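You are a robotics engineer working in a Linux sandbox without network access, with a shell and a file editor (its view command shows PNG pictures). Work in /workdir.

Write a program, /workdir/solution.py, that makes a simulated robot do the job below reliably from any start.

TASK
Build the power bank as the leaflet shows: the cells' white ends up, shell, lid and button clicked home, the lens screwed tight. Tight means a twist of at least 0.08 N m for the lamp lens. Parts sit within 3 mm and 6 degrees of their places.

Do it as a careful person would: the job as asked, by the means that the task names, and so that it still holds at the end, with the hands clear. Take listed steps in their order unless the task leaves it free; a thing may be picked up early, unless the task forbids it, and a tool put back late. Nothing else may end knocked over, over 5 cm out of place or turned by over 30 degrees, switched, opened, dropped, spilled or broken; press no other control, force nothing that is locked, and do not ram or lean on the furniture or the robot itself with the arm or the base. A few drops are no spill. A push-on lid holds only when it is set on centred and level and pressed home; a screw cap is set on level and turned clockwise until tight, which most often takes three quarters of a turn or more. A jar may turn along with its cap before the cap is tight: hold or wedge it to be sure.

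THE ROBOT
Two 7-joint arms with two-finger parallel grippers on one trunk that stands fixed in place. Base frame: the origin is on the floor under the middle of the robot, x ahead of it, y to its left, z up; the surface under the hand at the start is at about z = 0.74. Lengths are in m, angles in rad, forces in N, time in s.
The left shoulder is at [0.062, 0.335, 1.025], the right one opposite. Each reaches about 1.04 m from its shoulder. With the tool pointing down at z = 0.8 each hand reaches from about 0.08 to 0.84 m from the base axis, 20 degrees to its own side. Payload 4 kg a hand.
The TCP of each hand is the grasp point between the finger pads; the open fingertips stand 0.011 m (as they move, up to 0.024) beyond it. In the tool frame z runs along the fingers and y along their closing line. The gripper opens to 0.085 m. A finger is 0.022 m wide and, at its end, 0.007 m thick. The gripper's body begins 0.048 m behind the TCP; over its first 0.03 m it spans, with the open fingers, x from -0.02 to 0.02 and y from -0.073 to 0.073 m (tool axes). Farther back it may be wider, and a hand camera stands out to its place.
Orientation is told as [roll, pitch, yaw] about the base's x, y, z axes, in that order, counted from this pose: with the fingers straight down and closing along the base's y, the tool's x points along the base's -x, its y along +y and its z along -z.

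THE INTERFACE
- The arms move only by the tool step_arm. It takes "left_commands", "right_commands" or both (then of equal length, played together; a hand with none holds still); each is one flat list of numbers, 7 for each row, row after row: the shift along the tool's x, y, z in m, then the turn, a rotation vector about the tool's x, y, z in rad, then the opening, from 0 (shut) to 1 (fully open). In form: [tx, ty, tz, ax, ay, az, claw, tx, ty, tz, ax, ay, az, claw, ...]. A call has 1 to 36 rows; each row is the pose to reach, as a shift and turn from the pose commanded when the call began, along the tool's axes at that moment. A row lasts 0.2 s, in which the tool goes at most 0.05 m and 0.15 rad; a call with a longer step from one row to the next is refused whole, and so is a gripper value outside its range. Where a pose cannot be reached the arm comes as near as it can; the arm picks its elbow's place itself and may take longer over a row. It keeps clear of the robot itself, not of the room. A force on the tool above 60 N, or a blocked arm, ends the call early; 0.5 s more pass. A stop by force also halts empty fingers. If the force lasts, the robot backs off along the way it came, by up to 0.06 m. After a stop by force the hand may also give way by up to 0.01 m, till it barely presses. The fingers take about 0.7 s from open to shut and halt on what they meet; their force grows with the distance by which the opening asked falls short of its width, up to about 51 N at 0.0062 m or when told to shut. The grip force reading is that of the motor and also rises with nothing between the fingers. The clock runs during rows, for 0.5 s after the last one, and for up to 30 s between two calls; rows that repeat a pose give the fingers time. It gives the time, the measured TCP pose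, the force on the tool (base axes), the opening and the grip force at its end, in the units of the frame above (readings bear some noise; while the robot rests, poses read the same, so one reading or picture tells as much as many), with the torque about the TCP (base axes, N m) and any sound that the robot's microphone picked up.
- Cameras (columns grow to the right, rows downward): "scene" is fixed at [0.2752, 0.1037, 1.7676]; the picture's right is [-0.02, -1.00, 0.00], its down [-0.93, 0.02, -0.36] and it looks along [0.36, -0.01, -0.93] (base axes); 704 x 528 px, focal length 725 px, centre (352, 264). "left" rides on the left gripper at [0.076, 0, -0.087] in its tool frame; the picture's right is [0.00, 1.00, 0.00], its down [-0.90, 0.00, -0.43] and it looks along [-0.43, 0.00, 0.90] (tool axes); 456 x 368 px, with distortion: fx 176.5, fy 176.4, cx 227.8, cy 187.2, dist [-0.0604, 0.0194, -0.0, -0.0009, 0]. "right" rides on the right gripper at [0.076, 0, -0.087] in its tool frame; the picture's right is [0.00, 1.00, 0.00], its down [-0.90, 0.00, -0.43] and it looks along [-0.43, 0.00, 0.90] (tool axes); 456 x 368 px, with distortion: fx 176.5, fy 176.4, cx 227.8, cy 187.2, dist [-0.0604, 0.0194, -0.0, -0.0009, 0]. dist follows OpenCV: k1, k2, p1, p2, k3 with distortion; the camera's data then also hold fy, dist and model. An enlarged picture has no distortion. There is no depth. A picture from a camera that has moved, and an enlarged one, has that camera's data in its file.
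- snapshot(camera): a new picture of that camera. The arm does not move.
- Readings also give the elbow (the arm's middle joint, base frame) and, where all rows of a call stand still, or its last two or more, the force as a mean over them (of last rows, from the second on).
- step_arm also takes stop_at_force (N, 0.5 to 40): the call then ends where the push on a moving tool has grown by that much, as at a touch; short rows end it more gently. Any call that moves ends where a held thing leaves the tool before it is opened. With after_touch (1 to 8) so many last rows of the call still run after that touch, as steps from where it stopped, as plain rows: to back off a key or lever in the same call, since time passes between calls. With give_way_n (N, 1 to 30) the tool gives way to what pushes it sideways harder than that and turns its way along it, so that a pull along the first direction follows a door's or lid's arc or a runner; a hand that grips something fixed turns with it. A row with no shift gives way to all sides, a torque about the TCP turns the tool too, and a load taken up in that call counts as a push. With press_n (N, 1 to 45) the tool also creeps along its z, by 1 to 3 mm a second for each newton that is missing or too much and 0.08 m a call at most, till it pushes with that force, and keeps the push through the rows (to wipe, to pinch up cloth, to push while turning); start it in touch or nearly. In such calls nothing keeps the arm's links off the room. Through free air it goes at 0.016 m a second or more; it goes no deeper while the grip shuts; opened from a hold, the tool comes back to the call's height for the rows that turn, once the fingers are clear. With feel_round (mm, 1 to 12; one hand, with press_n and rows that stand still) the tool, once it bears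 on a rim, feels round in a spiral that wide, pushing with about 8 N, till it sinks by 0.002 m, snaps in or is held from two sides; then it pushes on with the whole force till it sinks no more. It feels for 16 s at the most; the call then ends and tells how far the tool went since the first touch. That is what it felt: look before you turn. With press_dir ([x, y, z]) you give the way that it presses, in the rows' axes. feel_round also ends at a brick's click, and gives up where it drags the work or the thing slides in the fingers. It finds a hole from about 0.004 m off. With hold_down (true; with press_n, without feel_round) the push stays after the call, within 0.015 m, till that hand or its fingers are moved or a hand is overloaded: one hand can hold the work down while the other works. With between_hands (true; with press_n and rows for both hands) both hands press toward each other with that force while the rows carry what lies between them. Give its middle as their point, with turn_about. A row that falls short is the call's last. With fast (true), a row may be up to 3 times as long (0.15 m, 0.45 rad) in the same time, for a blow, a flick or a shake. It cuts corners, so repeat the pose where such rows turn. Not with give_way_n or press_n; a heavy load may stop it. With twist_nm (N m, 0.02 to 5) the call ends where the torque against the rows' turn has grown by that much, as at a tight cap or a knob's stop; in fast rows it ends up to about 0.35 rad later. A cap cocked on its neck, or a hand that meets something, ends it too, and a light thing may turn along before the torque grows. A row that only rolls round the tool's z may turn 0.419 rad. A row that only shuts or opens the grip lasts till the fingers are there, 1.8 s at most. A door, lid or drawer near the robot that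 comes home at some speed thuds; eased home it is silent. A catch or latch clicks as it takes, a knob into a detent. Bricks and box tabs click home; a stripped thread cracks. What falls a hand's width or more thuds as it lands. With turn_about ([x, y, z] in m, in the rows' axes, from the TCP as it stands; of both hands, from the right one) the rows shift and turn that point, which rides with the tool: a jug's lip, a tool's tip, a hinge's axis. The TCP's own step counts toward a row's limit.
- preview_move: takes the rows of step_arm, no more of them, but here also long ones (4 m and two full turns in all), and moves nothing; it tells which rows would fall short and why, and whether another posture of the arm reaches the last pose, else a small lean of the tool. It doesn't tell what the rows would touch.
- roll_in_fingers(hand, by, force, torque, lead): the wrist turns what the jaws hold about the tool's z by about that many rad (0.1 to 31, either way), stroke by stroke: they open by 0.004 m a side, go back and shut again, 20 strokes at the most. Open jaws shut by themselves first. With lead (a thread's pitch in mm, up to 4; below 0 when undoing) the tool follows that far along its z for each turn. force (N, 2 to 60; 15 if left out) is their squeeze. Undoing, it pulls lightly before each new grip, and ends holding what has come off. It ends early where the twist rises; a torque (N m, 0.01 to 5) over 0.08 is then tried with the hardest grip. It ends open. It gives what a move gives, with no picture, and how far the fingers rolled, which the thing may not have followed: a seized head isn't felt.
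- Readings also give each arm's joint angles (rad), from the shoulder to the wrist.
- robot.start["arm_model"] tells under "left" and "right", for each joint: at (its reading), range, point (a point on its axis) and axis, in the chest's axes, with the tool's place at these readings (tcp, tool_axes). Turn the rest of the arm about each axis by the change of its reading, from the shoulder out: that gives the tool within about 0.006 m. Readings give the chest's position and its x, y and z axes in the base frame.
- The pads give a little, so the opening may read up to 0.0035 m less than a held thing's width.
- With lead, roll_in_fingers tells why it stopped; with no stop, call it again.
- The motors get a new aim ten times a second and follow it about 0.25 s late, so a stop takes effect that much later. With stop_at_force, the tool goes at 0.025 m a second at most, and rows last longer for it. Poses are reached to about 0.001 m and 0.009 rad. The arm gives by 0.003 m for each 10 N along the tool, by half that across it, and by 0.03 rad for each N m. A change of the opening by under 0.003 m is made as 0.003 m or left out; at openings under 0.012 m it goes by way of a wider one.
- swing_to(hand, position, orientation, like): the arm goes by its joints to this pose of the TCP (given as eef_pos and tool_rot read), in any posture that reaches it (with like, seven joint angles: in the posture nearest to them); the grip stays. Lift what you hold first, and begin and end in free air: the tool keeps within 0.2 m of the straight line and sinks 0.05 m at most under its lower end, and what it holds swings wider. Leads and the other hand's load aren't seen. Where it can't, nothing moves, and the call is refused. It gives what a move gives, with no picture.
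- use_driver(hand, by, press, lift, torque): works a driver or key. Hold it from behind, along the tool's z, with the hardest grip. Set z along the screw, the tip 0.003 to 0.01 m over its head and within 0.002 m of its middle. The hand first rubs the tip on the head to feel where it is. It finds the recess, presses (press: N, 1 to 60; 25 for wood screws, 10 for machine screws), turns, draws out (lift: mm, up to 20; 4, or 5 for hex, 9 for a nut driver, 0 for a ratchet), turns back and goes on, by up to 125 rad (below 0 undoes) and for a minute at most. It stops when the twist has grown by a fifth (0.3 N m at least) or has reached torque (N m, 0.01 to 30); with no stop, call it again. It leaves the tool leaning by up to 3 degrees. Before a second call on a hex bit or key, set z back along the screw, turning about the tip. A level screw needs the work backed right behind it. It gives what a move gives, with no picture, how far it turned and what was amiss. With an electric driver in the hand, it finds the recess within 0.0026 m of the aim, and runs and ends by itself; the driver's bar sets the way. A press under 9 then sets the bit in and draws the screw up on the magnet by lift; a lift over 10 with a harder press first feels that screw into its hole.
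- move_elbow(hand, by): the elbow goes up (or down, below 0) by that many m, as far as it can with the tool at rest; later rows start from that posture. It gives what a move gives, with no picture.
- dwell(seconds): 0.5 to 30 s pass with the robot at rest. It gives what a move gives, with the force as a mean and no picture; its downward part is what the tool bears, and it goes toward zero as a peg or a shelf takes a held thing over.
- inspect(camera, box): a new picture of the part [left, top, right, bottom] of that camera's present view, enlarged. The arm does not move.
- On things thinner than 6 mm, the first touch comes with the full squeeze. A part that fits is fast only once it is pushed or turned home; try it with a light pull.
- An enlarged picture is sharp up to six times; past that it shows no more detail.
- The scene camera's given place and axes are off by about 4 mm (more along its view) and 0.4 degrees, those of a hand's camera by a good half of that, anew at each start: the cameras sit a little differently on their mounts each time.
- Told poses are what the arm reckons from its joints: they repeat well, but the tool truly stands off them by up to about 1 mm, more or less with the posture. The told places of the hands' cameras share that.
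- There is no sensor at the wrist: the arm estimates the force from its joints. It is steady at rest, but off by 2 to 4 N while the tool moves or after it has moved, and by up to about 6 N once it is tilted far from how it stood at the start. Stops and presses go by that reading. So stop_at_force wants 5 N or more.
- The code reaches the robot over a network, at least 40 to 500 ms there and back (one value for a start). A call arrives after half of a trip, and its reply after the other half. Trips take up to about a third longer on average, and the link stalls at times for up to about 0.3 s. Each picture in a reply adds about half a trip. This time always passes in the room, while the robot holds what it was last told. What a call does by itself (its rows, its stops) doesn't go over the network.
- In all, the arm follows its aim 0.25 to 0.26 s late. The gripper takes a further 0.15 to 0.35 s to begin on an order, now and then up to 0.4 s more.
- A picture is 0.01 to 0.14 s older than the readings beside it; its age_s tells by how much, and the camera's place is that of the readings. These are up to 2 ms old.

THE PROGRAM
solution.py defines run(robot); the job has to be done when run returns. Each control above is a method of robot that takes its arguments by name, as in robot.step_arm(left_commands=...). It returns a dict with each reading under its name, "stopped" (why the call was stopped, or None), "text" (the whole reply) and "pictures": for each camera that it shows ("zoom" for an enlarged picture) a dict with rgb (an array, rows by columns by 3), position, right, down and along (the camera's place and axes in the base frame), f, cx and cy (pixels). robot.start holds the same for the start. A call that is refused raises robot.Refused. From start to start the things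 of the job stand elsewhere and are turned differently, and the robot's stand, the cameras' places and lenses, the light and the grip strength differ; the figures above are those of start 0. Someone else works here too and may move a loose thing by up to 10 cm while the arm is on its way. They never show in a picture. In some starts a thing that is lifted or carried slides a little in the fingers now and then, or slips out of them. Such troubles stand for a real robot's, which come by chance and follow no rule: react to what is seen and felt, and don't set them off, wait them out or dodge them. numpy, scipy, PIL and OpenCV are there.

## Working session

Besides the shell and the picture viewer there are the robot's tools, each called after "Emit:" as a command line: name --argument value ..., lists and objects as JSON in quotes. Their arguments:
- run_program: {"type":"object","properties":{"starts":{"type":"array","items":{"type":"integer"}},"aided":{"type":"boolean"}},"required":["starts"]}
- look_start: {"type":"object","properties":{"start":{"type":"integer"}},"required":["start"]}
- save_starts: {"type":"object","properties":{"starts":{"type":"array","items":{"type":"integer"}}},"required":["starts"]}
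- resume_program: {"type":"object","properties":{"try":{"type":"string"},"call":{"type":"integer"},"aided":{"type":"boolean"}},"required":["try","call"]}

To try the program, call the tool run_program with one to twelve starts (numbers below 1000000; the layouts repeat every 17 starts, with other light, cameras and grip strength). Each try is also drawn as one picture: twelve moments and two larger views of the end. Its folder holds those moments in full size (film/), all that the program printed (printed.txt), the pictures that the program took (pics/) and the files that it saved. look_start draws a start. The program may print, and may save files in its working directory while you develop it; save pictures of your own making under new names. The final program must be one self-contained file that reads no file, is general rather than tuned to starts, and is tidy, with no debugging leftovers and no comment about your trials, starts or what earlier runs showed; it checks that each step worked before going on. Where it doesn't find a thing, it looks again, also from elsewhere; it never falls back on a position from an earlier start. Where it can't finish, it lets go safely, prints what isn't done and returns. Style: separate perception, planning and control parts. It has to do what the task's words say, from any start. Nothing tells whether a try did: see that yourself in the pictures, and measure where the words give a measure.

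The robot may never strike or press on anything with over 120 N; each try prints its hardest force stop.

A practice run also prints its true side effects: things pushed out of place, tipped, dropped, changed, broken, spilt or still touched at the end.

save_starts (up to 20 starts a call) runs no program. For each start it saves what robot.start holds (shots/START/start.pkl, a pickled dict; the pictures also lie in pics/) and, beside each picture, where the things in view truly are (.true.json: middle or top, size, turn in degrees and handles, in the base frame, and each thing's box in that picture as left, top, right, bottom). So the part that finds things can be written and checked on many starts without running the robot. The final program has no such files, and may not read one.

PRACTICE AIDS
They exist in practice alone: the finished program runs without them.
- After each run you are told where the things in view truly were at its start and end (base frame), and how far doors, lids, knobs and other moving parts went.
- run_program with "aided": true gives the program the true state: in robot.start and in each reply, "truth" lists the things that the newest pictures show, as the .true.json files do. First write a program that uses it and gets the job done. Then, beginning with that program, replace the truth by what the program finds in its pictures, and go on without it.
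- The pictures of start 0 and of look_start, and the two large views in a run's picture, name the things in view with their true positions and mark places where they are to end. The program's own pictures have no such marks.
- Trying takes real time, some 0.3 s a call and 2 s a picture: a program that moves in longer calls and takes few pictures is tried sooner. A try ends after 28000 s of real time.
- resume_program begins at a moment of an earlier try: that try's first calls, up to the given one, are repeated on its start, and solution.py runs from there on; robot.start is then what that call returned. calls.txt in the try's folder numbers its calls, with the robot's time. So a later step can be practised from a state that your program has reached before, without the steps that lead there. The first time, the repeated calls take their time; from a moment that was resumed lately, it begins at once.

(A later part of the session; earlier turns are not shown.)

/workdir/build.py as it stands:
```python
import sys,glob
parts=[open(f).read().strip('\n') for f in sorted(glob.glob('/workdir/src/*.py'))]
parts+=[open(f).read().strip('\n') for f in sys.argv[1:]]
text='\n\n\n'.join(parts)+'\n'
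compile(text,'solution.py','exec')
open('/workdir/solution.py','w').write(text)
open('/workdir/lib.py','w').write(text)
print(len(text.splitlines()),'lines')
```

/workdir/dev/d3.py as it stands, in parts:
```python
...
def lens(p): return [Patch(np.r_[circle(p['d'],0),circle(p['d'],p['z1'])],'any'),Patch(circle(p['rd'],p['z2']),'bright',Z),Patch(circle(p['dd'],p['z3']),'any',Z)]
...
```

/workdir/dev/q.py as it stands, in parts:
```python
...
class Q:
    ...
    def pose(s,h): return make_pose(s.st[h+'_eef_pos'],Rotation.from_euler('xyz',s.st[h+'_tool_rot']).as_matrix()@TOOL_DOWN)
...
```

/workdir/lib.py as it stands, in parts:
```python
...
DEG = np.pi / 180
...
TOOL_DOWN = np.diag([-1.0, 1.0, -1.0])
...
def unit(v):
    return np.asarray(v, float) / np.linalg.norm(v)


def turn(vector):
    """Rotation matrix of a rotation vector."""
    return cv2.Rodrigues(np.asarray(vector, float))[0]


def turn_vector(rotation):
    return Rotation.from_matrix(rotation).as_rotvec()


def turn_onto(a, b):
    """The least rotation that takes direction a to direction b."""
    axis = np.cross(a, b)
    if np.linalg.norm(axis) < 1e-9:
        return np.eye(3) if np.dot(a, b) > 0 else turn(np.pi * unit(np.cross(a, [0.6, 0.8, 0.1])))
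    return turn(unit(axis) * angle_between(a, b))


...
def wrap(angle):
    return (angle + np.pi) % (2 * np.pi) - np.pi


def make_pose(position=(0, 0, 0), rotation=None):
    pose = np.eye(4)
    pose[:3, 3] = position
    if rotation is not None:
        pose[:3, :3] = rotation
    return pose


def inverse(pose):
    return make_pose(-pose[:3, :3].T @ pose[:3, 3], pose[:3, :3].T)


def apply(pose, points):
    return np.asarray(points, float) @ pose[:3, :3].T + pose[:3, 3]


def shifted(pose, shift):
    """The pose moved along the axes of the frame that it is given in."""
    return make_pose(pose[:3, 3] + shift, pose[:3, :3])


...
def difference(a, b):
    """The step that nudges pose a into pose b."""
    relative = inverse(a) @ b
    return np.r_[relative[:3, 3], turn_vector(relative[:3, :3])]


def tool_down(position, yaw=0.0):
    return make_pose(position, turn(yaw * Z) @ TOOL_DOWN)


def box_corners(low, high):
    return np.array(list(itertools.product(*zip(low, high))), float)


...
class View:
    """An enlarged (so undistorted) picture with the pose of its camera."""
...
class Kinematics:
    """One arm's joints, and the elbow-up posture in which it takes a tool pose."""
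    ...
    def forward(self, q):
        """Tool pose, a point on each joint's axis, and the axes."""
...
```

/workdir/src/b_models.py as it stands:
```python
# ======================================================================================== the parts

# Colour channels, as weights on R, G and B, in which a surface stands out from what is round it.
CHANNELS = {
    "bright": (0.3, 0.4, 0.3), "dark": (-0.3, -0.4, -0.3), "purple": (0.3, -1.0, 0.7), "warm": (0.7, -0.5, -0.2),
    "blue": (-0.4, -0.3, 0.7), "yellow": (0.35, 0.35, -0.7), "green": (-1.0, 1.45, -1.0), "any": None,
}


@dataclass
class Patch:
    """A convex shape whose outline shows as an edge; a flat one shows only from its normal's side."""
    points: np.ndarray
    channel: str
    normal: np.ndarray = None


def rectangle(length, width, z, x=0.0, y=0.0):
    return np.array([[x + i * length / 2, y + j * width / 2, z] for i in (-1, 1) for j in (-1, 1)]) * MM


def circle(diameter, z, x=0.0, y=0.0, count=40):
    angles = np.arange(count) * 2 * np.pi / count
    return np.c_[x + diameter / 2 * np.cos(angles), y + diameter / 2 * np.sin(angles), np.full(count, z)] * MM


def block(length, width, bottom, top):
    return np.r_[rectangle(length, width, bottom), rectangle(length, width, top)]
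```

View /workdir/tmp/a.png

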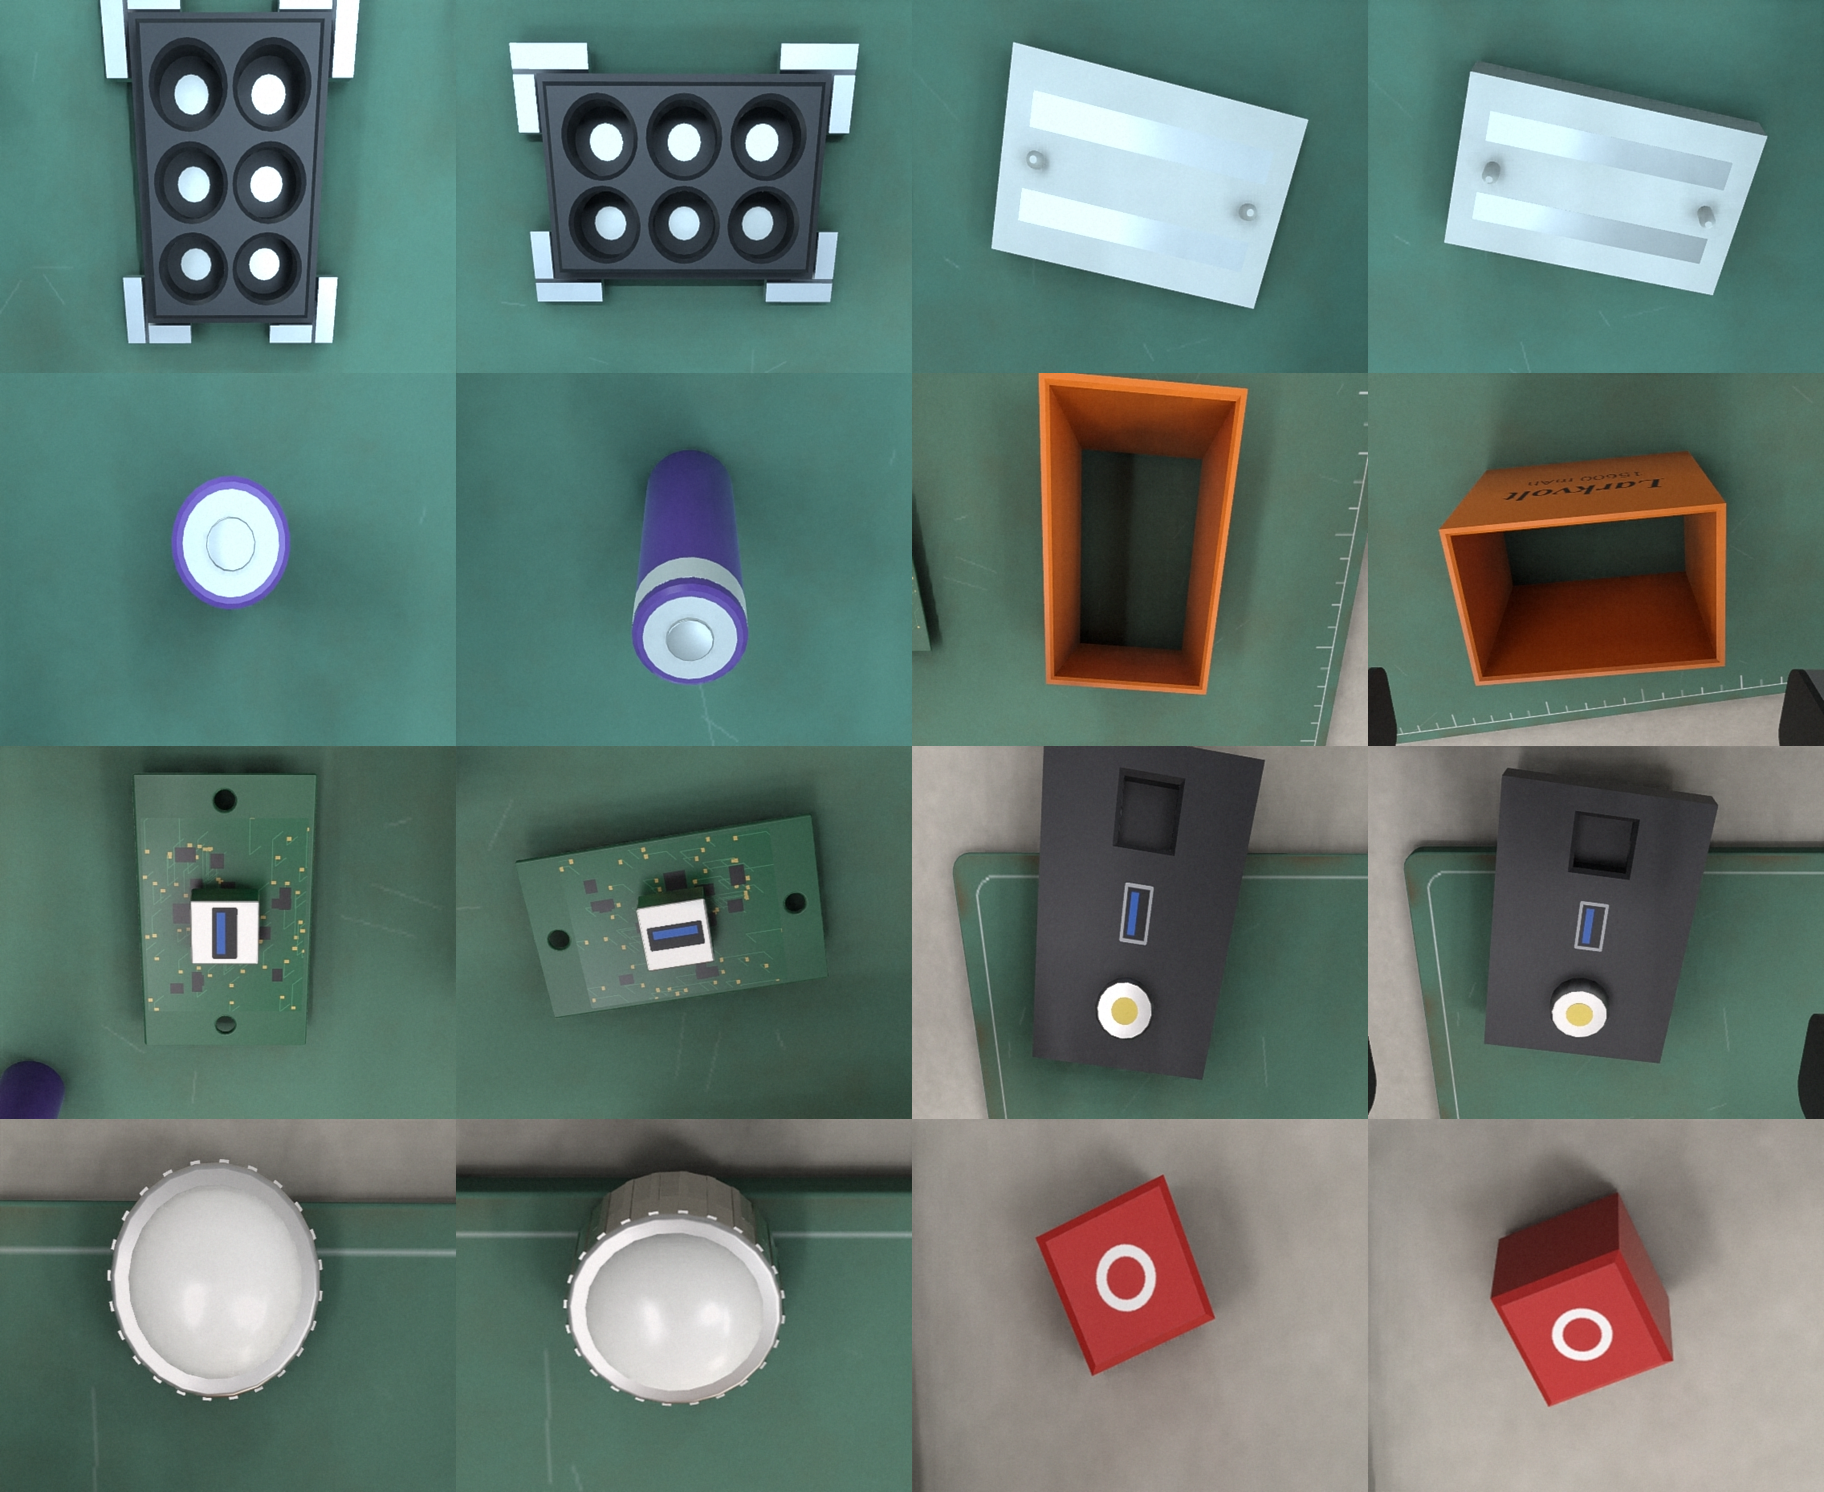

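```bash
cd /workdir && python3 build.py && python3 - <<'E'
import pickle,numpy as np
from lib import *
np.set_printoptions(suppress=True,precision=4,linewidth=170)
s=pickle.load(open('shots/0/start.pkl','rb'))
print({k:v for k,v in s['pictures']['left'].items() if k!='rgb'})
for h in('left','right'):
    m=s['arm_model'][h]
    print(h,m['at'],m['range'])
    K=Kinematics(m,make_pose(s['chest position']))
    T,p,a=K.forward(np.zeros(7)); print(np.c_[p,a]); print(T)
for i in range(17):
    s=pickle.load(open(f'shots/{i}/start.pkl','rb'))
    row=[]
    for h in('left','right'):
        T=make_pose(s[h+'_eef_pos'],Rotation.from_euler('xyz',s[h+'_tool_rot']).as_matrix()@TOOL_DOWN)
        p=s['pictures'][h]; C=make_pose(p['position'],np.array([p['right'],p['down'],p['along']]).T)
        M=inverse(T)@C
        K=Kinematics(s['arm_model'][h],make_pose(s['chest position']))
        row+=[*(M[:3,3]*1e3).round(1),round(np.degrees(np.arctan2(-M[0,2],M[2,2])),2),round(p['f'],1),*K.shoulder.round(3)]
    print(i,np.array(row),np.array(s['chest axes']).round(3).ravel()[[0,1,2]])
E
python3 dev/d2.py | head -3
```

```text
264 lines
{'position': array([0.4047, 0.3557, 1.1009]), 'right': array([-0.0005,  1.    ,  0.0003]), 'down': array([0.9027, 0.0003, 0.4303]), 'along': array([ 0.4303,  0.0005, -0.9027]), 'f': 176.5, 'cx': 227.8, 'cy': 187.2, 'fy': 176.4, 'dist': array([-0.0604,  0.0194, -0.    , -0.0009,  0.    ]), 'model': 'radial', 'age_s': 0.084}
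left [0.44785, 0.34016, 0.70633, 1.62438, -0.22846, 1.26187, -2.84314] [[-3.05433, 3.05433], [-2.19911, 2.19911], [-3.05433, 3.05433], [0.03491, 2.53073], [-3.05433, 3.05433], [-2.04204, 2.04204], [-3.05433, 3.05433]]
[[ 0.0601  0.3299  0.8966  0.      0.     -1.    ]
 [ 0.0601  0.3352  1.025  -0.      1.      0.    ]
 [ 0.0601  0.3416  1.2353 -0.0001  0.      1.    ]
 [ 0.0601  0.3353  1.4458 -0.0001  1.     -0.    ]
 [ 0.06    0.3289  1.6542 -0.0001  0.      1.    ]
 [ 0.06    0.3288  1.7602 -0.0001  1.     -0.0001]
 [ 0.0601  0.3285  1.9277 -0.0001  0.0001  1.    ]]
[[-1.      0.0002 -0.0001  0.0601]
 [-0.0002 -1.      0.0001  0.3286]
 [-0.0001  0.0001  1.      2.0697]
 [ 0.      0.      0.      1.    ]]
right [0.27751, 0.3906, -0.41678, 1.32959, 0.15551, 1.45316, 2.45707] [[-3.05433, 3.05433], [-2.19911, 2.19911], [-3.05433, 3.05433], [0.03491, 2.53073], [-3.05433, 3.05433], [-2.04204, 2.04204], [-3.05433, 3.05433]]
[[ 0.0601 -0.3301  0.8966  0.      0.      1.    ]
 [ 0.0601 -0.3355  1.025   0.      1.      0.    ]
 [ 0.0601 -0.3419  1.2354 -0.     -0.     -1.    ]
 [ 0.0601 -0.3355  1.4457  0.      1.     -0.    ]
 [ 0.0601 -0.3291  1.6542 -0.0001 -0.0001 -1.    ]
 [ 0.0602 -0.3289  1.7601  0.      1.     -0.    ]
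 [ 0.0602 -0.3287  1.9275 -0.0001 -0.0001 -1.    ]]
[[-1.     -0.0001  0.0001  0.0601]
 [ 0.0001 -1.      0.0001 -0.3287]
 [ 0.0001  0.0001  1.      2.0696]
 [ 0.      0.      0.      1.    ]]
0 [ 75.9    -0.4   -87.     25.49  176.5     0.062   0.335   1.025  76.      0.1   -86.7    25.49  176.5     0.062  -0.335   1.025] [1. 0. 0.]
1 [ 75.4     0.4   -87.     25.43  176.5     0.059   0.335   1.025  75.4    -0.5   -86.8    25.37  176.5     0.06   -0.335   1.025] [1. 0. 0.]
2 [ 75.8    -0.7   -87.1    25.44  176.5     0.059   0.335   1.025  76.     -0.2   -86.7    25.44  176.5     0.058  -0.335   1.025] [1. 0. 0.]
3 [ 75.5    -0.4   -87.1    25.49  176.5     0.064   0.327   1.025  76.5    -0.5   -86.4    25.49  176.5     0.062  -0.335   1.025] [1. 0. 0.]
4 [ 76.2     0.4   -87.1    25.53  176.5     0.061   0.335   1.025  75.6     0.7   -86.4    25.47  176.5     0.057  -0.335   1.025] [1. 0. 0.]
5 [ 76.      0.3   -87.     25.41  176.5     0.06    0.335   1.025  75.      0.4   -86.5    25.39  176.5     0.058  -0.335   1.025] [1. 0. 0.]
6 [ 74.9     0.    -87.1    25.42  176.5     0.06    0.335   1.025  75.6    -0.7   -86.9    25.43  176.5     0.058  -0.335   1.025] [1. 0. 0.]
7 [ 75.2     0.4   -86.9    25.38  176.5     0.059   0.335   1.025  74.9    -0.7   -86.6    25.38  176.5     0.059  -0.335   1.025] [1. 0. 0.]
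8 [ 75.6     0.6   -87.1    25.54  176.5     0.058   0.335   1.025  75.2    -0.3   -86.5    25.5   176.5     0.061  -0.335   1.025] [1. 0. 0.]
9 [ 75.9    -0.2   -86.9    25.52  176.5     0.058   0.335   1.025  76.3     0.1   -86.8    25.48  176.5     0.059  -0.335   1.025] [1. 0. 0.]
10 [ 75.9    -0.8   -87.1    25.56  176.5     0.058   0.335   1.025  76.4    -0.1   -86.6    25.54  176.5     0.057  -0.334   1.025] [1. 0. 0.]
11 [ 75.5    -0.6   -87.1    25.46  176.5     0.059   0.335   1.025  76.7    -0.3   -86.5    25.54  176.5     0.059  -0.335   1.025] [1. 0. 0.]
12 [ 75.8    -0.1   -87.1    25.46  176.5     0.064   0.326   1.025  76.4     0.4   -86.4    25.53  176.5     0.06   -0.335   1.025] [1. 0. 0.]
13 [ 75.2    -0.4   -87.3    25.41  176.5     0.057   0.334   1.025  75.4    -0.7   -86.7    25.44  176.5     0.061  -0.335   1.025] [1. 0. 0.]
14 [ 75.7    -0.6   -87.1    25.38  176.5     0.058   0.335   1.025  76.6    -0.    -86.5    25.4   176.5     0.062  -0.335   1.025] [1. 0. 0.]
15 [ 76.3    -0.3   -87.4    25.49  176.5     0.057   0.334   1.025  76.3     0.6   -86.5    25.47  176.5     0.06   -0.335   1.025] [1. 0. 0.]
16 [ 75.7     0.5   -87.     25.5   176.5     0.06    0.335   1.025  75.1     0.1   -86.5    25.44  176.5     0.058  -0.335   1.025] [1. 0. 0.]
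{} median 0.04
cam [-0.66  0.46  3.39] [-0.06  0.08 -0.12] holder [-0.58  0.53  0.  ] [0.01 0.03 0.14]
{} median 0.04
```

```bash
cd /workdir && python3 - <<'E'
import pickle,numpy as np
from lib import *
np.set_printoptions(suppress=True,precision=2,linewidth=170)
a=25.5*DEG
MOUNT=make_pose([.076,0,-.087],np.array([[0,1,0],[-np.cos(a),0,-np.sin(a)],[-np.sin(a),0,np.cos(a)]]).T)
for run in('006_start13','005_start8'):
  P=pickle.load(open(f'runs/{run}/pics.pkl','rb'))
  for k,e in enumerate(P):
    if e['hand']=='scene' or (run[2]=='6' and 2<k<19): continue
    p=e['pic']; C=make_pose(p['position'],Rotation.from_matrix(np.array([p['right'],p['down'],p['along']]).T).as_matrix())
    d=difference(e['pose'],C@inverse(MOUNT)); R=e['pose'][:3,:3]
    print(k,e['hand'],e['pose'][:3,3],round(np.degrees(np.arctan2(-R[1,0],-R[0,0]))),'tool',d[:3]*1e3,d[3:]/DEG,'base',R@d[:3]*1e3)
E
```

```text
0 left [0.6  0.   0.86] -90 tool [-0.35  0.38 -0.23] [ 0.03  0.02 -0.01] base [ 0.38 -0.35  0.23]
1 left [0.6  0.   0.86] -90 tool [-0.55  0.69  0.17] [ 0.01  0.01 -0.  ] base [ 0.69 -0.55 -0.17]
2 left [0.6  0.   0.86] -90 tool [-0.45  0.69  0.17] [ 0.01  0.01 -0.  ] base [ 0.69 -0.45 -0.17]
19 left [0.59 0.   0.86] -90 tool [-0.25  0.58 -0.03] [ 0.03  0.01 -0.01] base [ 0.58 -0.25  0.03]
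20 left [0.6  0.   0.86] -90 tool [-0.11  0.61 -0.4 ] [ 0.02  0.04 -0.03] base [ 0.61 -0.11  0.4 ]
21 left [0.6  0.   0.86] -90 tool [-0.21  0.61 -0.4 ] [ 0.02  0.04 -0.02] base [ 0.6  -0.22  0.4 ]
22 left [0.6  0.   0.86] -90 tool [-0.21  0.61 -0.4 ] [ 0.02  0.04 -0.02] base [ 0.6  -0.22  0.4 ]
23 left [0.59 0.   1.01] -90 tool [-0.04  0.36 -0.03] [ 0.06 -0.02 -0.03] base [ 0.36 -0.03  0.03]
24 left [0.6  0.07 0.85] -90 tool [-0.57  0.26  0.04] [ 0.06 -0.05 -0.01] base [ 0.26 -0.57 -0.04]
25 left [0.52 0.08 0.86] -180 tool [ 0.57  0.18 -0.04] [-0.04  0.05 -0.  ] base [ 0.57 -0.18  0.04]
26 left [0.6  0.16 0.86] 90 tool [-0.4  -0.2  -0.24] [ 0.03 -0.03 -0.1 ] base [0.2  0.4  0.24]
27 left [0.6  0.09 0.85] 90 tool [-0.33 -0.57 -0.32] [ 0.01  0.03 -0.01] base [0.57 0.33 0.32]
28 left [0.63 0.3  0.86] 90 tool [-0.19 -0.69 -0.06] [-0.02  0.05  0.02] base [0.69 0.18 0.06]
29 left [0.63 0.22 0.85] 90 tool [-0.2  -0.6  -0.06] [-0.09  0.04 -0.02] base [0.6  0.2  0.06]
30 left [0.63 0.23 0.85] -180 tool [ 0.15  0.17 -0.34] [-0.03 -0.03  0.  ] base [ 0.15 -0.17  0.34]
31 left [0.63 0.23 0.85] -90 tool [-0.32  0.7  -0.23] [ 0.01 -0.06 -0.03] base [ 0.7  -0.32  0.23]
32 left [0.65 0.28 0.86] -90 tool [-0.52  0.7  -0.18] [ 0.01 -0.04 -0.08] base [ 0.7  -0.52  0.18]
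33 left [0.65 0.37 0.86] -90 tool [-0.23  0.37 -0.39] [ 0.01 -0.05 -0.05] base [ 0.37 -0.23  0.39]
34 left [0.65 0.36 0.86] 90 tool [-0.21 -0.72 -0.31] [-0.05 -0.01 -0.  ] base [0.72 0.21 0.31]
35 right [0.59 0.09 0.85] 90 tool [ 0.35 -0.19  0.36] [-0.04  0.01 -0.08] base [ 0.19 -0.35 -0.36]
36 right [0.55 0.08 0.86] 180 tool [-0.55  0.65  0.67] [-0.06 -0.06 -0.07] base [-0.56 -0.64 -0.67]
37 right [0.59 0.   0.86] -90 tool [-1.12  0.15  0.3 ] [0.01 0.04 0.01] base [ 0.15 -1.11 -0.3 ]
38 right [0.59 0.   0.86] -90 tool [-1.11  0.06  0.4 ] [0.12 0.04 0.  ] base [ 0.07 -1.11 -0.4 ]
39 right [0.59 0.   0.86] -90 tool [-1.11  0.06  0.4 ] [0.12 0.04 0.  ] base [ 0.07 -1.11 -0.4 ]
40 right [ 0.57 -0.01  0.89] 90 tool [0.29 0.01 0.18] [-0.06  0.06 -0.  ] base [-0.01 -0.29 -0.18]
41 right [ 0.56 -0.09  0.89] 90 tool [ 0.7  -0.19  0.45] [ 0.01  0.03 -0.04] base [ 0.19 -0.7  -0.45]
42 right [ 0.57 -0.09  0.89] 170 tool [-0.21  0.83  0.38] [-0.07  0.06 -0.01] base [-0.35 -0.78 -0.38]
43 right [ 0.57 -0.08  0.89] -90 tool [-0.98  0.27  0.43] [-0.02 -0.05 -0.02] base [ 0.27 -0.98 -0.43]
44 right [ 0.69 -0.08  0.87] 90 tool [0.34 0.05 0.34] [-0.01  0.07 -0.02] base [-0.05 -0.34 -0.34]
45 right [ 0.69 -0.08  0.87] 170 tool [-0.08  0.5   0.36] [-0.04  0.04 -0.03] base [-0.16 -0.48 -0.36]
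46 right [ 0.68 -0.08  0.87] -90 tool [-0.78  0.09  0.44] [ 0.04 -0.   -0.04] base [ 0.09 -0.78 -0.44]
47 right [ 0.7  -0.15  0.83] 90 tool [ 0.36 -0.01  0.55] [-0.04  0.04  0.01] base [ 0.01 -0.36 -0.55]
48 right [ 0.7  -0.23  0.83] 90 tool [0.37 0.05 0.56] [ 0.    0.04 -0.01] base [-0.05 -0.37 -0.56]
49 right [ 0.71 -0.23  0.83] 170 tool [-0.1   0.55  0.12] [ 0.01  0.03 -0.02] base [-0.19 -0.52 -0.12]
50 right [ 0.7  -0.23  0.83] -90 tool [-0.74  0.3   0.37] [ 0.08 -0.02 -0.03] base [ 0.3  -0.74 -0.37]
51 right [ 0.58 -0.16  0.82] 90 tool [ 0.34 -0.03  0.01] [-0.04  0.05  0.05] base [ 0.03 -0.34 -0.01]
52 right [ 0.58 -0.24  0.82] 90 tool [0.17 0.12 0.59] [-0.07  0.03 -0.02] base [-0.12 -0.17 -0.59]
53 right [ 0.59 -0.24  0.82] 170 tool [-0.07  0.58  0.51] [ 0.01  0.05 -0.06] base [-0.17 -0.56 -0.52]
54 right [ 0.58 -0.23  0.82] -90 tool [-1.21  0.01  0.58] [ 0.03 -0.05  0.04] base [ 0.01 -1.21 -0.58]
55 right [ 0.43 -0.12  0.8 ] 90 tool [0.21 0.03 0.61] [ 0.03  0.01 -0.  ] base [-0.03 -0.21 -0.61]
56 right [ 0.43 -0.2   0.8 ] 90 tool [0.6  0.05 0.2 ] [0.01 0.   0.05] base [-0.05 -0.6  -0.2 ]
57 right [ 0.44 -0.2   0.8 ] 170 tool [-0.15  0.67  0.31] [-0.07 -0.02 -0.01] base [-0.27 -0.63 -0.31]
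58 right [ 0.43 -0.19  0.8 ] -90 tool [-0.96 -0.07  0.35] [ 0.01 -0.04  0.05] base [-0.07 -0.96 -0.35]
1 left [0.77 0.18 0.82] -63 tool [ 0.03  0.91 -0.13] [-0.05  0.04  0.03] base [0.79 0.45 0.12]
2 left [0.77 0.18 0.88] -63 tool [ 0.13  0.55 -0.02] [-0.01  0.04  0.05] base [ 0.43  0.37 -0.  ]
4 right [ 0.72 -0.24  0.82] 114 tool [ 0.34 -0.28  0.23] [ 0.01  0.04 -0.05] base [ 0.39 -0.2  -0.23]
5 right [ 0.72 -0.24  0.88] 114 tool [ 0.65 -0.13  0.94] [ 0.02 -0.01  0.07] base [ 0.38 -0.54 -0.94]
7 right [ 0.74 -0.08  0.83] 90 tool [ 0.47 -0.64 -0.05] [ 0.05 -0.02  0.04] base [ 0.64 -0.47 -0.04]
8 right [ 0.73 -0.08  0.89] 90 tool [ 0.42 -0.47  0.53] [0.02 0.05 0.03] base [ 0.47 -0.32 -0.6 ]
9 right [ 0.73 -0.08  0.89] 90 tool [ 0.47 -0.46  0.74] [0.01 0.06 0.03] base [ 0.46 -0.33 -0.81]
12 right [ 0.79 -0.22  0.82] -170 tool [0.08 0.93 0.33] [-0.01  0.   -0.02] base [ 0.3 -0.9 -0.3]
13 right [ 0.79 -0.22  0.88] -170 tool [0.08 0.54 0.73] [ 0.01 -0.01  0.03] base [ 0.32 -0.49 -0.69]
```

```bash
cd /workdir && cp src/d_kinematics.py dev/old_kinematics.py && cat > src/d_kinematics.py <<'E'
# ======================================================================================== planning

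class Kinematics:
    """One arm's joint angles for tool poses, with the elbow straight above the line from shoulder to wrist."""

    LOWEST = np.array([-2.0, -0.5, -0.1, 0.42, -1.9, 0.3, -2.72])
    HIGHEST = np.array([2.0, 2.0, 0.1, 2.35, 1.9, 1.9, 2.72])

    def __init__(self, model, chest):
        points, axes = np.array(model["point"]), np.array(model["axis"])
        tool = Rotation.from_matrix(np.array(model["tool_axes"]).T).as_matrix()
        for k in reversed(range(7)):
            back = turn(-model["at"][k] * unit(axes[k]))
            tool, axes[k:] = back @ tool, axes[k:] @ back.T
        self.upright_tool = tool
        self.signs = np.sign(axes[:, 1] + axes[:, 2])
        self.shoulder = apply(chest, points[1])
        self.upper, self.fore, self.hand = np.linalg.norm(np.diff([*points[1::2], model["tcp"]], axis=0), axis=1)

    def solve(self, poses):
        """For an array of poses: joint angles, whether they are well inside their ranges, elbows and wrists."""
        poses = np.reshape(poses, (-1, 4, 4))
        wrists = poses[:, :3, 3] - self.hand * poses[:, :3, 2]
        reach = wrists - self.shoulder
        span = np.linalg.norm(reach, axis=1)
        bend = np.arccos(np.clip((span ** 2 - self.upper ** 2 - self.fore ** 2) / (2 * self.upper * self.fore), -1, 1))
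        lean = np.arccos(reach[:, 2] / span) - np.arctan2(self.fore * np.sin(bend), self.upper + self.fore * np.cos(bend))
        heading = np.arctan2(reach[:, 1], reach[:, 0])
        forearm = Rotation.from_euler("ZY", np.c_[heading, lean + bend]).as_matrix()
        wrist = forearm.transpose(0, 2, 1) @ poses[:, :3, :3] @ self.upright_tool.T
        joints = self.signs * np.c_[heading, lean, 0 * lean, bend, np.arctan2(wrist[:, 1, 2], wrist[:, 0, 2]),
                                    np.arccos(np.clip(wrist[:, 2, 2], -1, 1)), np.arctan2(wrist[:, 2, 1], -wrist[:, 2, 0])]
        inside = ((joints > self.LOWEST) & (joints < self.HIGHEST)).all(1)
        return joints, inside, wrists - self.fore * forearm[:, :, 2], wrists
E
python3 build.py && python3 - <<'E'
import pickle,numpy as np,time
import lib
from lib import *
np.set_printoptions(suppress=True,precision=3,linewidth=170)
New=Kinematics
exec(open('dev/old_kinematics.py').read())
rng=np.random.default_rng(0)
for i in (0,3):
  s=pickle.load(open(f'shots/{i}/start.pkl','rb'))
  for h in('left','right'):
    K=Kinematics(s['arm_model'][h],make_pose(s['chest position'])); N=New(s['arm_model'][h],make_pose(s['chest position']))
    print(N.signs,N.upper,N.fore,N.hand,N.shoulder)
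    for _ in range(3):
        T=tool_down([rng.uniform(.45,.65),rng.uniform(-.2,.2),.85],rng.uniform(-3,3))@make_pose(rotation=turn(rng.uniform(-.7,.7)*Y))
        q,ok,e,w=N.solve(T); F,p,a=K.forward(q[0]); print(q[0],ok,difference(F,T),e[0]-p[3])
E
```

```text
227 lines
[-1.  1.  1.  1.  1.  1.  1.] 0.4207916111331118 0.31447278101610004 0.3095 [0.062 0.335 1.025]
[ 0.471  1.486  0.     0.    -0.569  2.065 -1.028] [False] [ 0.025  0.031 -0.025  0.    -0.     0.   ] [ 0.041 -0.021  0.004]
[ 0.175  0.971  0.     0.988 -0.235  1.412  2.391] [ True] [-0.005  0.003 -0.002  0.     0.     0.   ] [ 0.001 -0.001 -0.   ]
[0.557 1.093 0.    0.909 0.424 1.701 0.622] [ True] [-0.003 -0.005  0.003  0.     0.     0.   ] [-0.001  0.    -0.   ]
[ 1.  1. -1.  1. -1.  1. -1.] 0.4207099951272848 0.31447014166689974 0.3095001292406838 [ 0.062 -0.335  1.025]
[ 0.029  0.766 -0.     1.495 -0.595  0.868 -1.404] [ True] [ 0.005 -0.003 -0.003  0.    -0.    -0.   ] [0.001 0.    0.   ]
[ 0.609  1.048 -0.     0.771  0.108  1.35   1.306] [ True] [-0.007 -0.     0.001 -0.    -0.    -0.   ] [-0.002 -0.001  0.   ]
[ 0.51   0.646 -0.     1.647  0.117  1.032 -2.698] [ True] [ 0.004 -0.005  0.001  0.    -0.    -0.   ] [-0.001 -0.     0.   ]
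[-1.  1.  1.  1.  1.  1.  1.] 0.4208705858099376 0.314519919877899 0.3095011954742663 [0.064 0.327 1.025]
[ 0.823  0.718  0.     1.771  1.354  0.405 -1.886] [ True] [ 0.005  0.002  0.003  0.    -0.     0.   ] [ 0.001 -0.007  0.   ]
[0.553 0.841 0.    1.226 0.174 1.098 1.377] [ True] [-0.    -0.006 -0.     0.    -0.     0.   ] [ 0.002 -0.008  0.   ]
[0.646 0.529 0.    1.908 0.37  0.548 2.042] [ True] [-0.005 -0.003  0.001  0.    -0.     0.   ] [ 0.001 -0.007  0.   ]
[ 1.  1. -1.  1. -1.  1. -1.] 0.4208021387778346 0.3143794681591023 0.3095000646203487 [ 0.062 -0.335  1.025]
[ 0.707  1.212 -0.     0.421 -0.188  1.573 -1.238] [ True] [ 0.005  0.004 -0.001 -0.     0.     0.   ] [-0.002 -0.001  0.   ]
[ 0.472  0.665 -0.     1.614 -0.035  0.637 -3.022] [False] [ 0.001 -0.007 -0.     0.     0.     0.   ] [-0.001 -0.     0.   ]
[ 0.758  0.957 -0.     0.979 -0.132  1.082  0.802] [ True] [-0.006  0.003 -0.001 -0.    -0.     0.   ] [-0.002 -0.001  0.   ]
```

```bash
cd /workdir && cat > src/f_arm.py <<'E'
# ======================================================================================== control

class Arm:
    """One arm with its gripper and camera."""

    ROW_SHIFT, ROW_TURN, CALL_TURN = 0.045, 0.14, 2.6

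    def __init__(self, robot, side):
        self.robot, self.side = robot, side
        chest = make_pose(robot.start["chest position"], np.transpose(robot.start["chest axes"]))
        self.kinematics = Kinematics(robot.start["arm_model"][side], chest)
        self.lens = robot.start["pictures"][side]
        self.mount = CAMERA_MOUNT
        self.reading_error = np.zeros(3)
        self.opening = FULL_OPENING
        self._note(robot.start)

    def _note(self, reply):
        rotation = Rotation.from_euler("xyz", reply[self.side + "_tool_rot"]).as_matrix() @ TOOL_DOWN
        self.pose = make_pose(reply[self.side + "_eef_pos"] + self.reading_error, rotation)
        self.joints = np.array(reply[self.side + "_joint angles"])
        self.width = reply[self.side + "_width"]
        self.force = np.array(reply[self.side + "_force"])
        self.reply = reply
        return reply["stopped"]

    def play(self, poses, **guards):
        """Runs the tool through the poses, one a row; returns why it stopped early, if it did."""
        poses, stopped = list(poses), None
        while poses and not stopped:
            rows = []
            while poses and len(rows) < 36 and np.linalg.norm(difference(self.pose, poses[0])[3:]) < self.CALL_TURN:
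                rows.append([*difference(self.pose, poses.pop(0)), self.opening / FULL_OPENING])
            if np.linalg.norm(rows[0][:3]) > 0.05 or np.linalg.norm(rows[0][3:6]) > 0.15:
                return "the arm fell short of its path"
            stopped = self._note(self.robot.step_arm(**{self.side + "_commands": np.ravel(rows).tolist()}, **guards))
        return stopped

    def line(self, start, goal, pace=1.0, roll=None):
        """Poses, a row apart and easing in and out, on the straight way to a goal."""
        tilt, short_roll = tilt_and_roll(start, goal)
        roll = short_roll if roll is None else roll
        rows = max(np.linalg.norm(goal[:3, 3] - start[:3, 3]) / self.ROW_SHIFT, np.hypot(np.linalg.norm(tilt), roll) / self.ROW_TURN)
        speeds = np.minimum(1, np.minimum(np.arange(1, rows / pace + 3), np.arange(1, rows / pace + 3)[::-1]) / 2.9)
        speeds = np.insert(speeds, len(speeds) // 2, np.ones(int(rows / pace >= 2)))
        return between(start, goal, np.cumsum(speeds) / speeds.sum(), roll)

    def move(self, goal, pace=1.0, **guards):
        return self.play([*self.line(self.pose, goal, pace), goal], **guards)

    def set_opening(self, opening):
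        self.opening = float(np.clip(opening, 0, FULL_OPENING))
        return self.play([self.pose] * 2)

    def swing(self, goal):
        """Goes by the joints into the elbow-up posture at a goal."""
        angles = Rotation.from_matrix(goal[:3, :3] @ TOOL_DOWN).as_euler("xyz")
        return self._note(self.robot.swing_to(hand=self.side, position=goal[:3, 3].tolist(), orientation=angles.tolist(),
                                              like=self.kinematics.solve(goal)[0][0].tolist()))

    def look(self, points):
        """An enlarged picture that takes in the points. Its camera's pose tells the tool's more exactly than the readings."""
        local = apply(inverse(self.pose @ self.mount), points)
        flat = local[:, :2] / np.maximum(local[:, 2:], 0.3 * np.linalg.norm(local, axis=1, keepdims=True))
        squared = (flat ** 2).sum(1, keepdims=True).clip(0, 3)
        k1, k2 = self.lens["dist"][:2]
        pixels = self.lens["f"] * flat * (1 + k1 * squared + k2 * squared ** 2) + [self.lens["cx"], self.lens["cy"]]
        full = np.array(self.lens["rgb"].shape[1::-1])
        pixels = pixels.clip(0, full)
        size = full * np.clip((np.ptp(pixels, axis=0) / full).max(), 1 / 6, 1)
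        corner = np.clip((pixels.min(0) + pixels.max(0) - size) / 2, 0, full - size)
        picture = self.robot.inspect(camera=self.side, box=np.r_[corner, corner + size].round().astype(int).tolist())["pictures"]["zoom"]
        axes = Rotation.from_matrix(np.transpose([picture["right"], picture["down"], picture["along"]])).as_matrix()
        tool = make_pose(picture["position"], axes) @ inverse(CAMERA_MOUNT)
        self.reading_error = self.reading_error + tool[:3, 3] - self.pose[:3, 3]
        self.pose = tool
        return View(picture, tool @ self.mount, tool, self.width)
E
cat >> src/a_geometry.py <<'E'


def tilt_and_roll(start, goal):
    """The turn from one pose to another, split into a tilt of the z axis and a roll about it."""
    tilt = turn_onto(start[:3, 2], goal[:3, 2])
    rest = (tilt @ start[:3, :3]).T @ goal[:3, :3]
    return turn_vector(tilt), np.arctan2(rest[1, 0], rest[0, 0])


def between(start, goal, shares, roll):
    """Poses at these shares of the straight way from start to goal, rolling about z by that much in all."""
    tilt = tilt_and_roll(start, goal)[0]
    return [make_pose(start[:3, 3] + s * (goal[:3, 3] - start[:3, 3]), turn(s * tilt) @ start[:3, :3] @ turn(s * roll * Z))
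            for s in shares]
E
cat >> src/b_models.py <<'E'


FULL_OPENING = 0.085
CAMERA_MOUNT = make_pose([0.076, 0, -0.087], turn(-25.5 * DEG * Y) @ turn(90 * DEG * Z))


def fingertip(opening):
    """How far the fingertips stand beyond the TCP: they swing forward as the gripper shuts."""
    return np.sqrt(0.0571 ** 2 - (opening / 2 - 0.005) ** 2) - 0.032
E
cat > dev/mech.py <<'E'
import pickle,time
np.set_printoptions(suppress=True,precision=1,linewidth=170)
class Wrap:
    def __init__(s,robot):
        s.r=robot; s.start=dict(robot.start); s.Refused=robot.Refused
        if 'arm_model' not in s.start or 'left' not in s.start.get('pictures',{}):
            z=pickle.load(open('/workdir/shots/13/start.pkl','rb'))
            s.start['arm_model']=z['arm_model']; s.start['pictures']=z['pictures']
            for k in('chest position','chest axes'): s.start.setdefault(k,z[k])
    def __getattr__(s,n): return getattr(s.r,n)
PICS=[]
def snap(a,P,half,label):
    v=a.look(np.array(P)+box_corners([-half]*3,[half]*3)*[1,1,.5])
    PICS.append(dict(pic=dict(rgb=v.rgb.astype(np.uint8),f=v.focal,cx=v.centre[0]+.5,cy=v.centre[1]+.5),camera=v.camera,pose=v.tool,w=v.opening,hand=a.side,label=label)); pickle.dump(PICS,open('pics.pkl','wb'))
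    print('pic',len(PICS)-1,label)
def rep(a,n,st=None):
    extra=[l for l in a.reply['text'].split('\n') if ':' not in l or l.split(':')[0].split('_')[0] not in('left','right','time','chest position','chest axes','truth') and not l.startswith(('left j','right j'))]
    print('%-10s'%n,a.side[0],a.pose[:3,3]*1e3,'w%.1f'%(a.width*1e3),'F',a.force,'t',a.reply['time'],st or '',' | '.join(extra)[:300])
def travel(a,T,h=0.93):
    up=shifted(a.pose,max(0,h-a.pose[2,3])*Z); over=shifted(T,max(0,h-T[2,3])*Z)
    q=a.kinematics.solve(T)[0][0]; roll=tilt_and_roll(up,over)[1]; want=(q[6]-a.joints[6])*a.kinematics.signs[6]
    roll=want+wrap(roll-want)
    st=a.play([*a.line(a.pose,up),*a.line(up,over,roll=roll),*a.line(over,T),T])
    d=difference(a.pose,T)
    if st or np.abs(d).max()>0.005: print('travel',st,d*1e3,a.joints*100,q*100)
def pick(a,xy,tipz,yaw,w,off=0,opening=None,squeeze=0.007):
    T=tool_down([*xy,tipz+fingertip(w)],yaw*DEG)@make_pose([off,0,0])
    a.opening=min(opening or w+0.022,0.085)
    travel(a,shifted(T,0.04*Z)); st=a.move(T,stop_at_force=10); 
    if st: rep(a,'down',st)
    a.set_opening(w-squeeze); rep(a,'grip'); a.move(shifted(T,.03*Z),.5)
def seat(a,xy,tipz,yaw,w,off=0,above=0.02,below=0.003,F=10):
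    T=tool_down([*xy,tipz+fingertip(w)],yaw*DEG)@make_pose([off,0,0])
    travel(a,shifted(T,above*Z)); a.move(shifted(T,above*Z)); rep(a,'hover')
    st=a.move(shifted(T,-below*Z),pace=0.05,stop_at_force=F); rep(a,'seat %.1f'%((a.pose[2,3]-T[2,3])*1e3),st)
    return T
def leave(a,w,by=0.008):
    a.set_opening(w+by); a.move(shifted(a.pose,.04*Z),.5)
def truth(a,*names):
    r=a.robot.snapshot(camera='scene')
    for t in r['truth']:
        if any(n in t['name'] for n in names): print('   ',t['name'],t['centre'],t['yaw'],t['tilt'],t['foot_top_z'])
E
cat > dev/m1.py <<'E'
def run(robot):
    robot=Wrap(robot); L,R=Arm(robot,'left'),Arm(robot,'right')
    R.swing(tool_down([0.40,-0.33,1.05],-90*DEG)); L.swing(tool_down([0.48,0.33,1.0],-90*DEG))
    cells=[(0.487,0.338),(0.491,0.112),(0.499,0.282),(0.646,0.361),(0.68,0.131),(0.739,-0.026)]
    H=np.array([.595,.080])
    # (dx,dy base), yaw, offset along tool x
    slots=[((.0115,0),180,0),((-.0115,0),180,0),((.0115,.024),-90,0),((.0115,-.024),-90,0),((-.0115,.024),135,.0065),((-.0115,-.024),-135,.0065)]
    for k,(c,(d,yaw,off)) in enumerate(zip(cells,slots)):
        if k==5:
            travel(L,tool_down([0.40,0.45,1.05],-90*DEG)); a=R
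        else: a=L
        off=-off
        pick(a,c,0.746+0.053,yaw if k<5 else 90,0.0184,off,opening=0.04)
        if k==5:
            seat(a,(.52,0),0.746+0.053,90,0.0184,off); leave(a,.0184,.02); travel(R,tool_down([0.40,-0.33,1.05],-90*DEG)); a=L
            pick(a,(.52,0),0.746+0.053,yaw,0.0184,off,opening=0.04)
        T=seat(a,H+d,0.751+0.053,yaw,0.0184,off)
        leave(a,0.0184); snap(a,[*H,.80],.04,'cell%d'%k)
    truth(L,'cell')
    pick(L,(0.629,0.228),0.748,167,0.049); snap(L,L.pose[:3,3]-.02*Z,.045,'cover in hand')
    seat(L,H,0.816-0.005+0.002,-90,0.049,below=0.006); leave(L,.049,.015); snap(L,[*H,.82],.045,'cover')
    truth(L,'cell','cover')
E
python3 build.py dev/mech.py dev/m1.py && python3 -c "
from lib import *
print(CAMERA_MOUNT, fingertip(.085), fingertip(0))
a=Arm.__new__(Arm)
for d in (0,.01,.04,.05,.089,.09,.1,.2,.5):
    p=np.array([t[0,3] for t in a.line(np.eye(4),make_pose([d,0,0]))]); print(d,np.diff(p,prepend=0))
"
```

```text
397 lines
[[ 0.  -0.9 -0.4  0.1]
 [ 1.   0.   0.   0. ]
 [ 0.  -0.4  0.9 -0.1]
 [ 0.   0.   0.   1. ]] 0.011059958197843146 0.024880664553079898
0 [0. 0.]
0.01 [0. 0. 0.]
0.04 [0. 0. 0.]
0.05 [0. 0. 0. 0.]
0.089 [0. 0. 0. 0.]
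0.09 [0. 0. 0. 0. 0.]
0.1 [0. 0. 0. 0. 0. 0.]
0.2 [0. 0. 0. 0. 0. 0. 0. 0.]
0.5 [0. 0. 0. 0. 0. 0. 0. 0. 0. 0. 0. 0. 0. 0. 0.]
```

```bash
cd /workdir && python3 - <<'E'
s=open('src/f_arm.py').read()
a=s.index("        speeds = np.minimum(1, np.minimum"); b=s.index("        return between(start, goal, np.cumsum")
s=s[:a]+"        speeds = np.r_[0.5, np.ones(int(rows / pace)), 0.5]\n"+s[b:]
open('src/f_arm.py','w').write(s)
E
python3 build.py dev/mech.py dev/m1.py
```

```text
396 lines
```

Emit:
run_program --starts '[13]' --aided true

```text
start 13: the program ran to its end; ended at 208 s after 88 calls; force stops 0; side effects: none; picture: runs/007_start13/film.png
truly, at the start (base frame, m): lithium cell middle [0.491, 0.112, 0.778], turned -79.0 degrees; lithium cell middle [0.487, 0.338, 0.778], turned -4.0 degrees; lithium cell middle [0.499, 0.282, 0.778], turned -32.0 degrees; lithium cell middle [0.739, -0.026, 0.778], turned -148.0 degrees; lithium cell middle [0.68, 0.131, 0.778], turned 11.0 degrees; lithium cell middle [0.646, 0.361, 0.778], turned -17.0 degrees; contact cover middle [0.629, 0.228, 0.755], turned 167.0 degrees; charging board middle [0.685, -0.08, 0.759], turned -90.0 degrees; power bank shell middle [0.565, -0.085, 0.783], turned -94.0 degrees; power bank lid middle [0.704, -0.23, 0.756], turned -98.0 degrees; power button middle [0.433, -0.196, 0.747], turned 24.0 degrees; lamp lens middle [0.582, -0.239, 0.755], turned 85.0 degrees; cell holder middle [0.595, 0.08, 0.756], turned -90.0 degrees; green work mat middle [0.61, 0.08, 0.747], turned -90.0 degrees
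truly, at the end (base frame, m): lithium cell middle [0.584, 0.08, 0.783], turned -79.0 degrees; lithium cell middle [0.606, 0.08, 0.783], turned -4.0 degrees; lithium cell middle [0.607, 0.103, 0.783], turned -32.0 degrees; lithium cell middle [0.739, -0.026, 0.778], turned -148.0 degrees; lithium cell middle [0.584, 0.104, 0.783], turned 11.0 degrees; lithium cell middle [0.607, 0.056, 0.783], turned -16.0 degrees; contact cover middle [0.595, 0.08, 0.818], turned -90.0 degrees; charging board middle [0.685, -0.08, 0.759], turned -90.0 degrees; power bank shell middle [0.565, -0.085, 0.783], turned -94.0 degrees; power bank lid middle [0.704, -0.23, 0.756], turned -98.0 degrees; power button middle [0.433, -0.196, 0.747], turned 24.0 degrees; lamp lens middle [0.582, -0.239, 0.755], turned 85.0 degrees; cell holder middle [0.595, 0.08, 0.756], turned -90.0 degrees; green work mat middle [0.61, 0.08, 0.747], turned -90.0 degrees; power bank leaflet middle [0.883, 0.133, 0.873], turned -91.0 degrees
l [606.6  56.4 849.4] w18.5 F [ 1.4  0.8 -1.9] t 96.3  
seat 0.9   l [607.1  55.8 829.9] w18.5 F [1.7 2.  3.6] t 99.6  
pic 3 cell3
grip       l [675.4 134.9 824.3] w18.1 F [ 2.1  1.7 -0.1] t 113.5  
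hover      l [578.9 108.5 849.4] w18.1 F [1.7 1.  0.2] t 119.2  
seat 0.1   l [579.6 108.2 829. ] w18.1 F [0.7 2.1 6.5] t 122.4  
pic 4 cell4
travel None [-18.1 -42.   79.3 -10.9   1.8 318.2] [  41.5  123.6   33.3    3.7  -32.8  186.1 -165.5] [  43.6  137.5   -0.     0.    -0.   176.7 -200.6]
grip       r [713.3 -40.7 902.7] w11.5 F [-1.2 -0.7 -0.5] t 143.6  
travel None [-80.5 182.7  65.1 -20.3   8.9 187.1] [  42.6  127.8   50.8    3.5  -50.4  181.2 -179.2] [  64.    80.6   -0.   131.    -0.   102.6 -221.1]
hover      r [520.    7.3 844. ] w11.5 F [-1.4  0.5 -0.1] t 149.3  
seat -3.1  r [520.5   6.5 820.8] w11.5 F [-0.7 -0.5  0.7] t 152.6  
grip       l [515.9  -4.1 824. ] w12.0 F [-1.   0.6  0.4] t 171.6  
travel None [-0.5  0.3  0.7 -5.  -3.   0.2] [  43.1   84.1  -12.   122.2   10.6  108.7 -134.7] [  49.7   84.6    0.   120.6    0.   109.  -128.2]
hover      l [578.7  51.5 848.5] w12.0 F [ 2.3  2.2 -0.5] t 177.2  
seat -2.7  l [578.9  51.3 826.3] w12.0 F [ 1.1  0.1 -0.6] t 180.4  
pic 5 cell5
    lithium cell [0.584, 0.081, 0.783] -79.0 0 [0.751, 0.816]
    lithium cell [0.606, 0.08, 0.783] -4.0 0 [0.751, 0.816]
    lithium cell [0.607, 0.103, 0.783] -32.0 0 [0.751, 0.816]
    lithium cell [0.739, -0.026, 0.778] -148.0 0 [0.746, 0.811]
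    lithium cell [0.584, 0.104, 0.783] 11.0 0 [0.751, 0.816]
    lithium cell [0.607, 0.056, 0.783] -16.0 0 [0.751, 0.816]
    cell holder [0.595, 0.08, 0.756] -90.0 0 [0.746, 0.766]
travel None [ 0.9 -0.   0.1 -4.   3.   5.3] [  1.2  89.2 -31.9 130.6  30.   99.3 -16.4] [ 18.4  87.1   0.  129.7  -0.   97.4   4.3]
grip       l [628.8 228.3 770.4] w49.1 F [ 3.7  1.8 -0.7] t 192.6  
pic 6 cover in hand
hover      l [595.4  80.4 854. ] w49.1 F [ 2.8  3.2 -2.9] t 200.7  
seat -1.6  l [595.6  80.3 833.1] w49.1 F [1.3 1.7 5.6] t 204.2  
pic 7 cover
    lithium cell [0.584, 0.08, 0.783] -79.0 0 [0.751, 0.816]
    lithium cell [0.606, 0.08, 0.783] -4.0 0 [0.751, 0.816]
    lithium cell [0.607, 0.103, 0.783] -32.0 0 [0.751, 0.816]
    lithium cell [0.739, -0.026, 0.778] -148.0 0 [0.746, 0.811]
    lithium cell [0.584, 0.104, 0.783] 11.0 0 [0.751, 0.816]
    lithium cell [0.607, 0.056, 0.783] -16.0 0 [0.751, 0.816]
    contact cover [0.595, 0.08, 0.818] -90.0 0 [0.809, 0.827]
    cell holder [0.595, 0.08, 0.756] -90.0 0 [0.746, 0.766]
```

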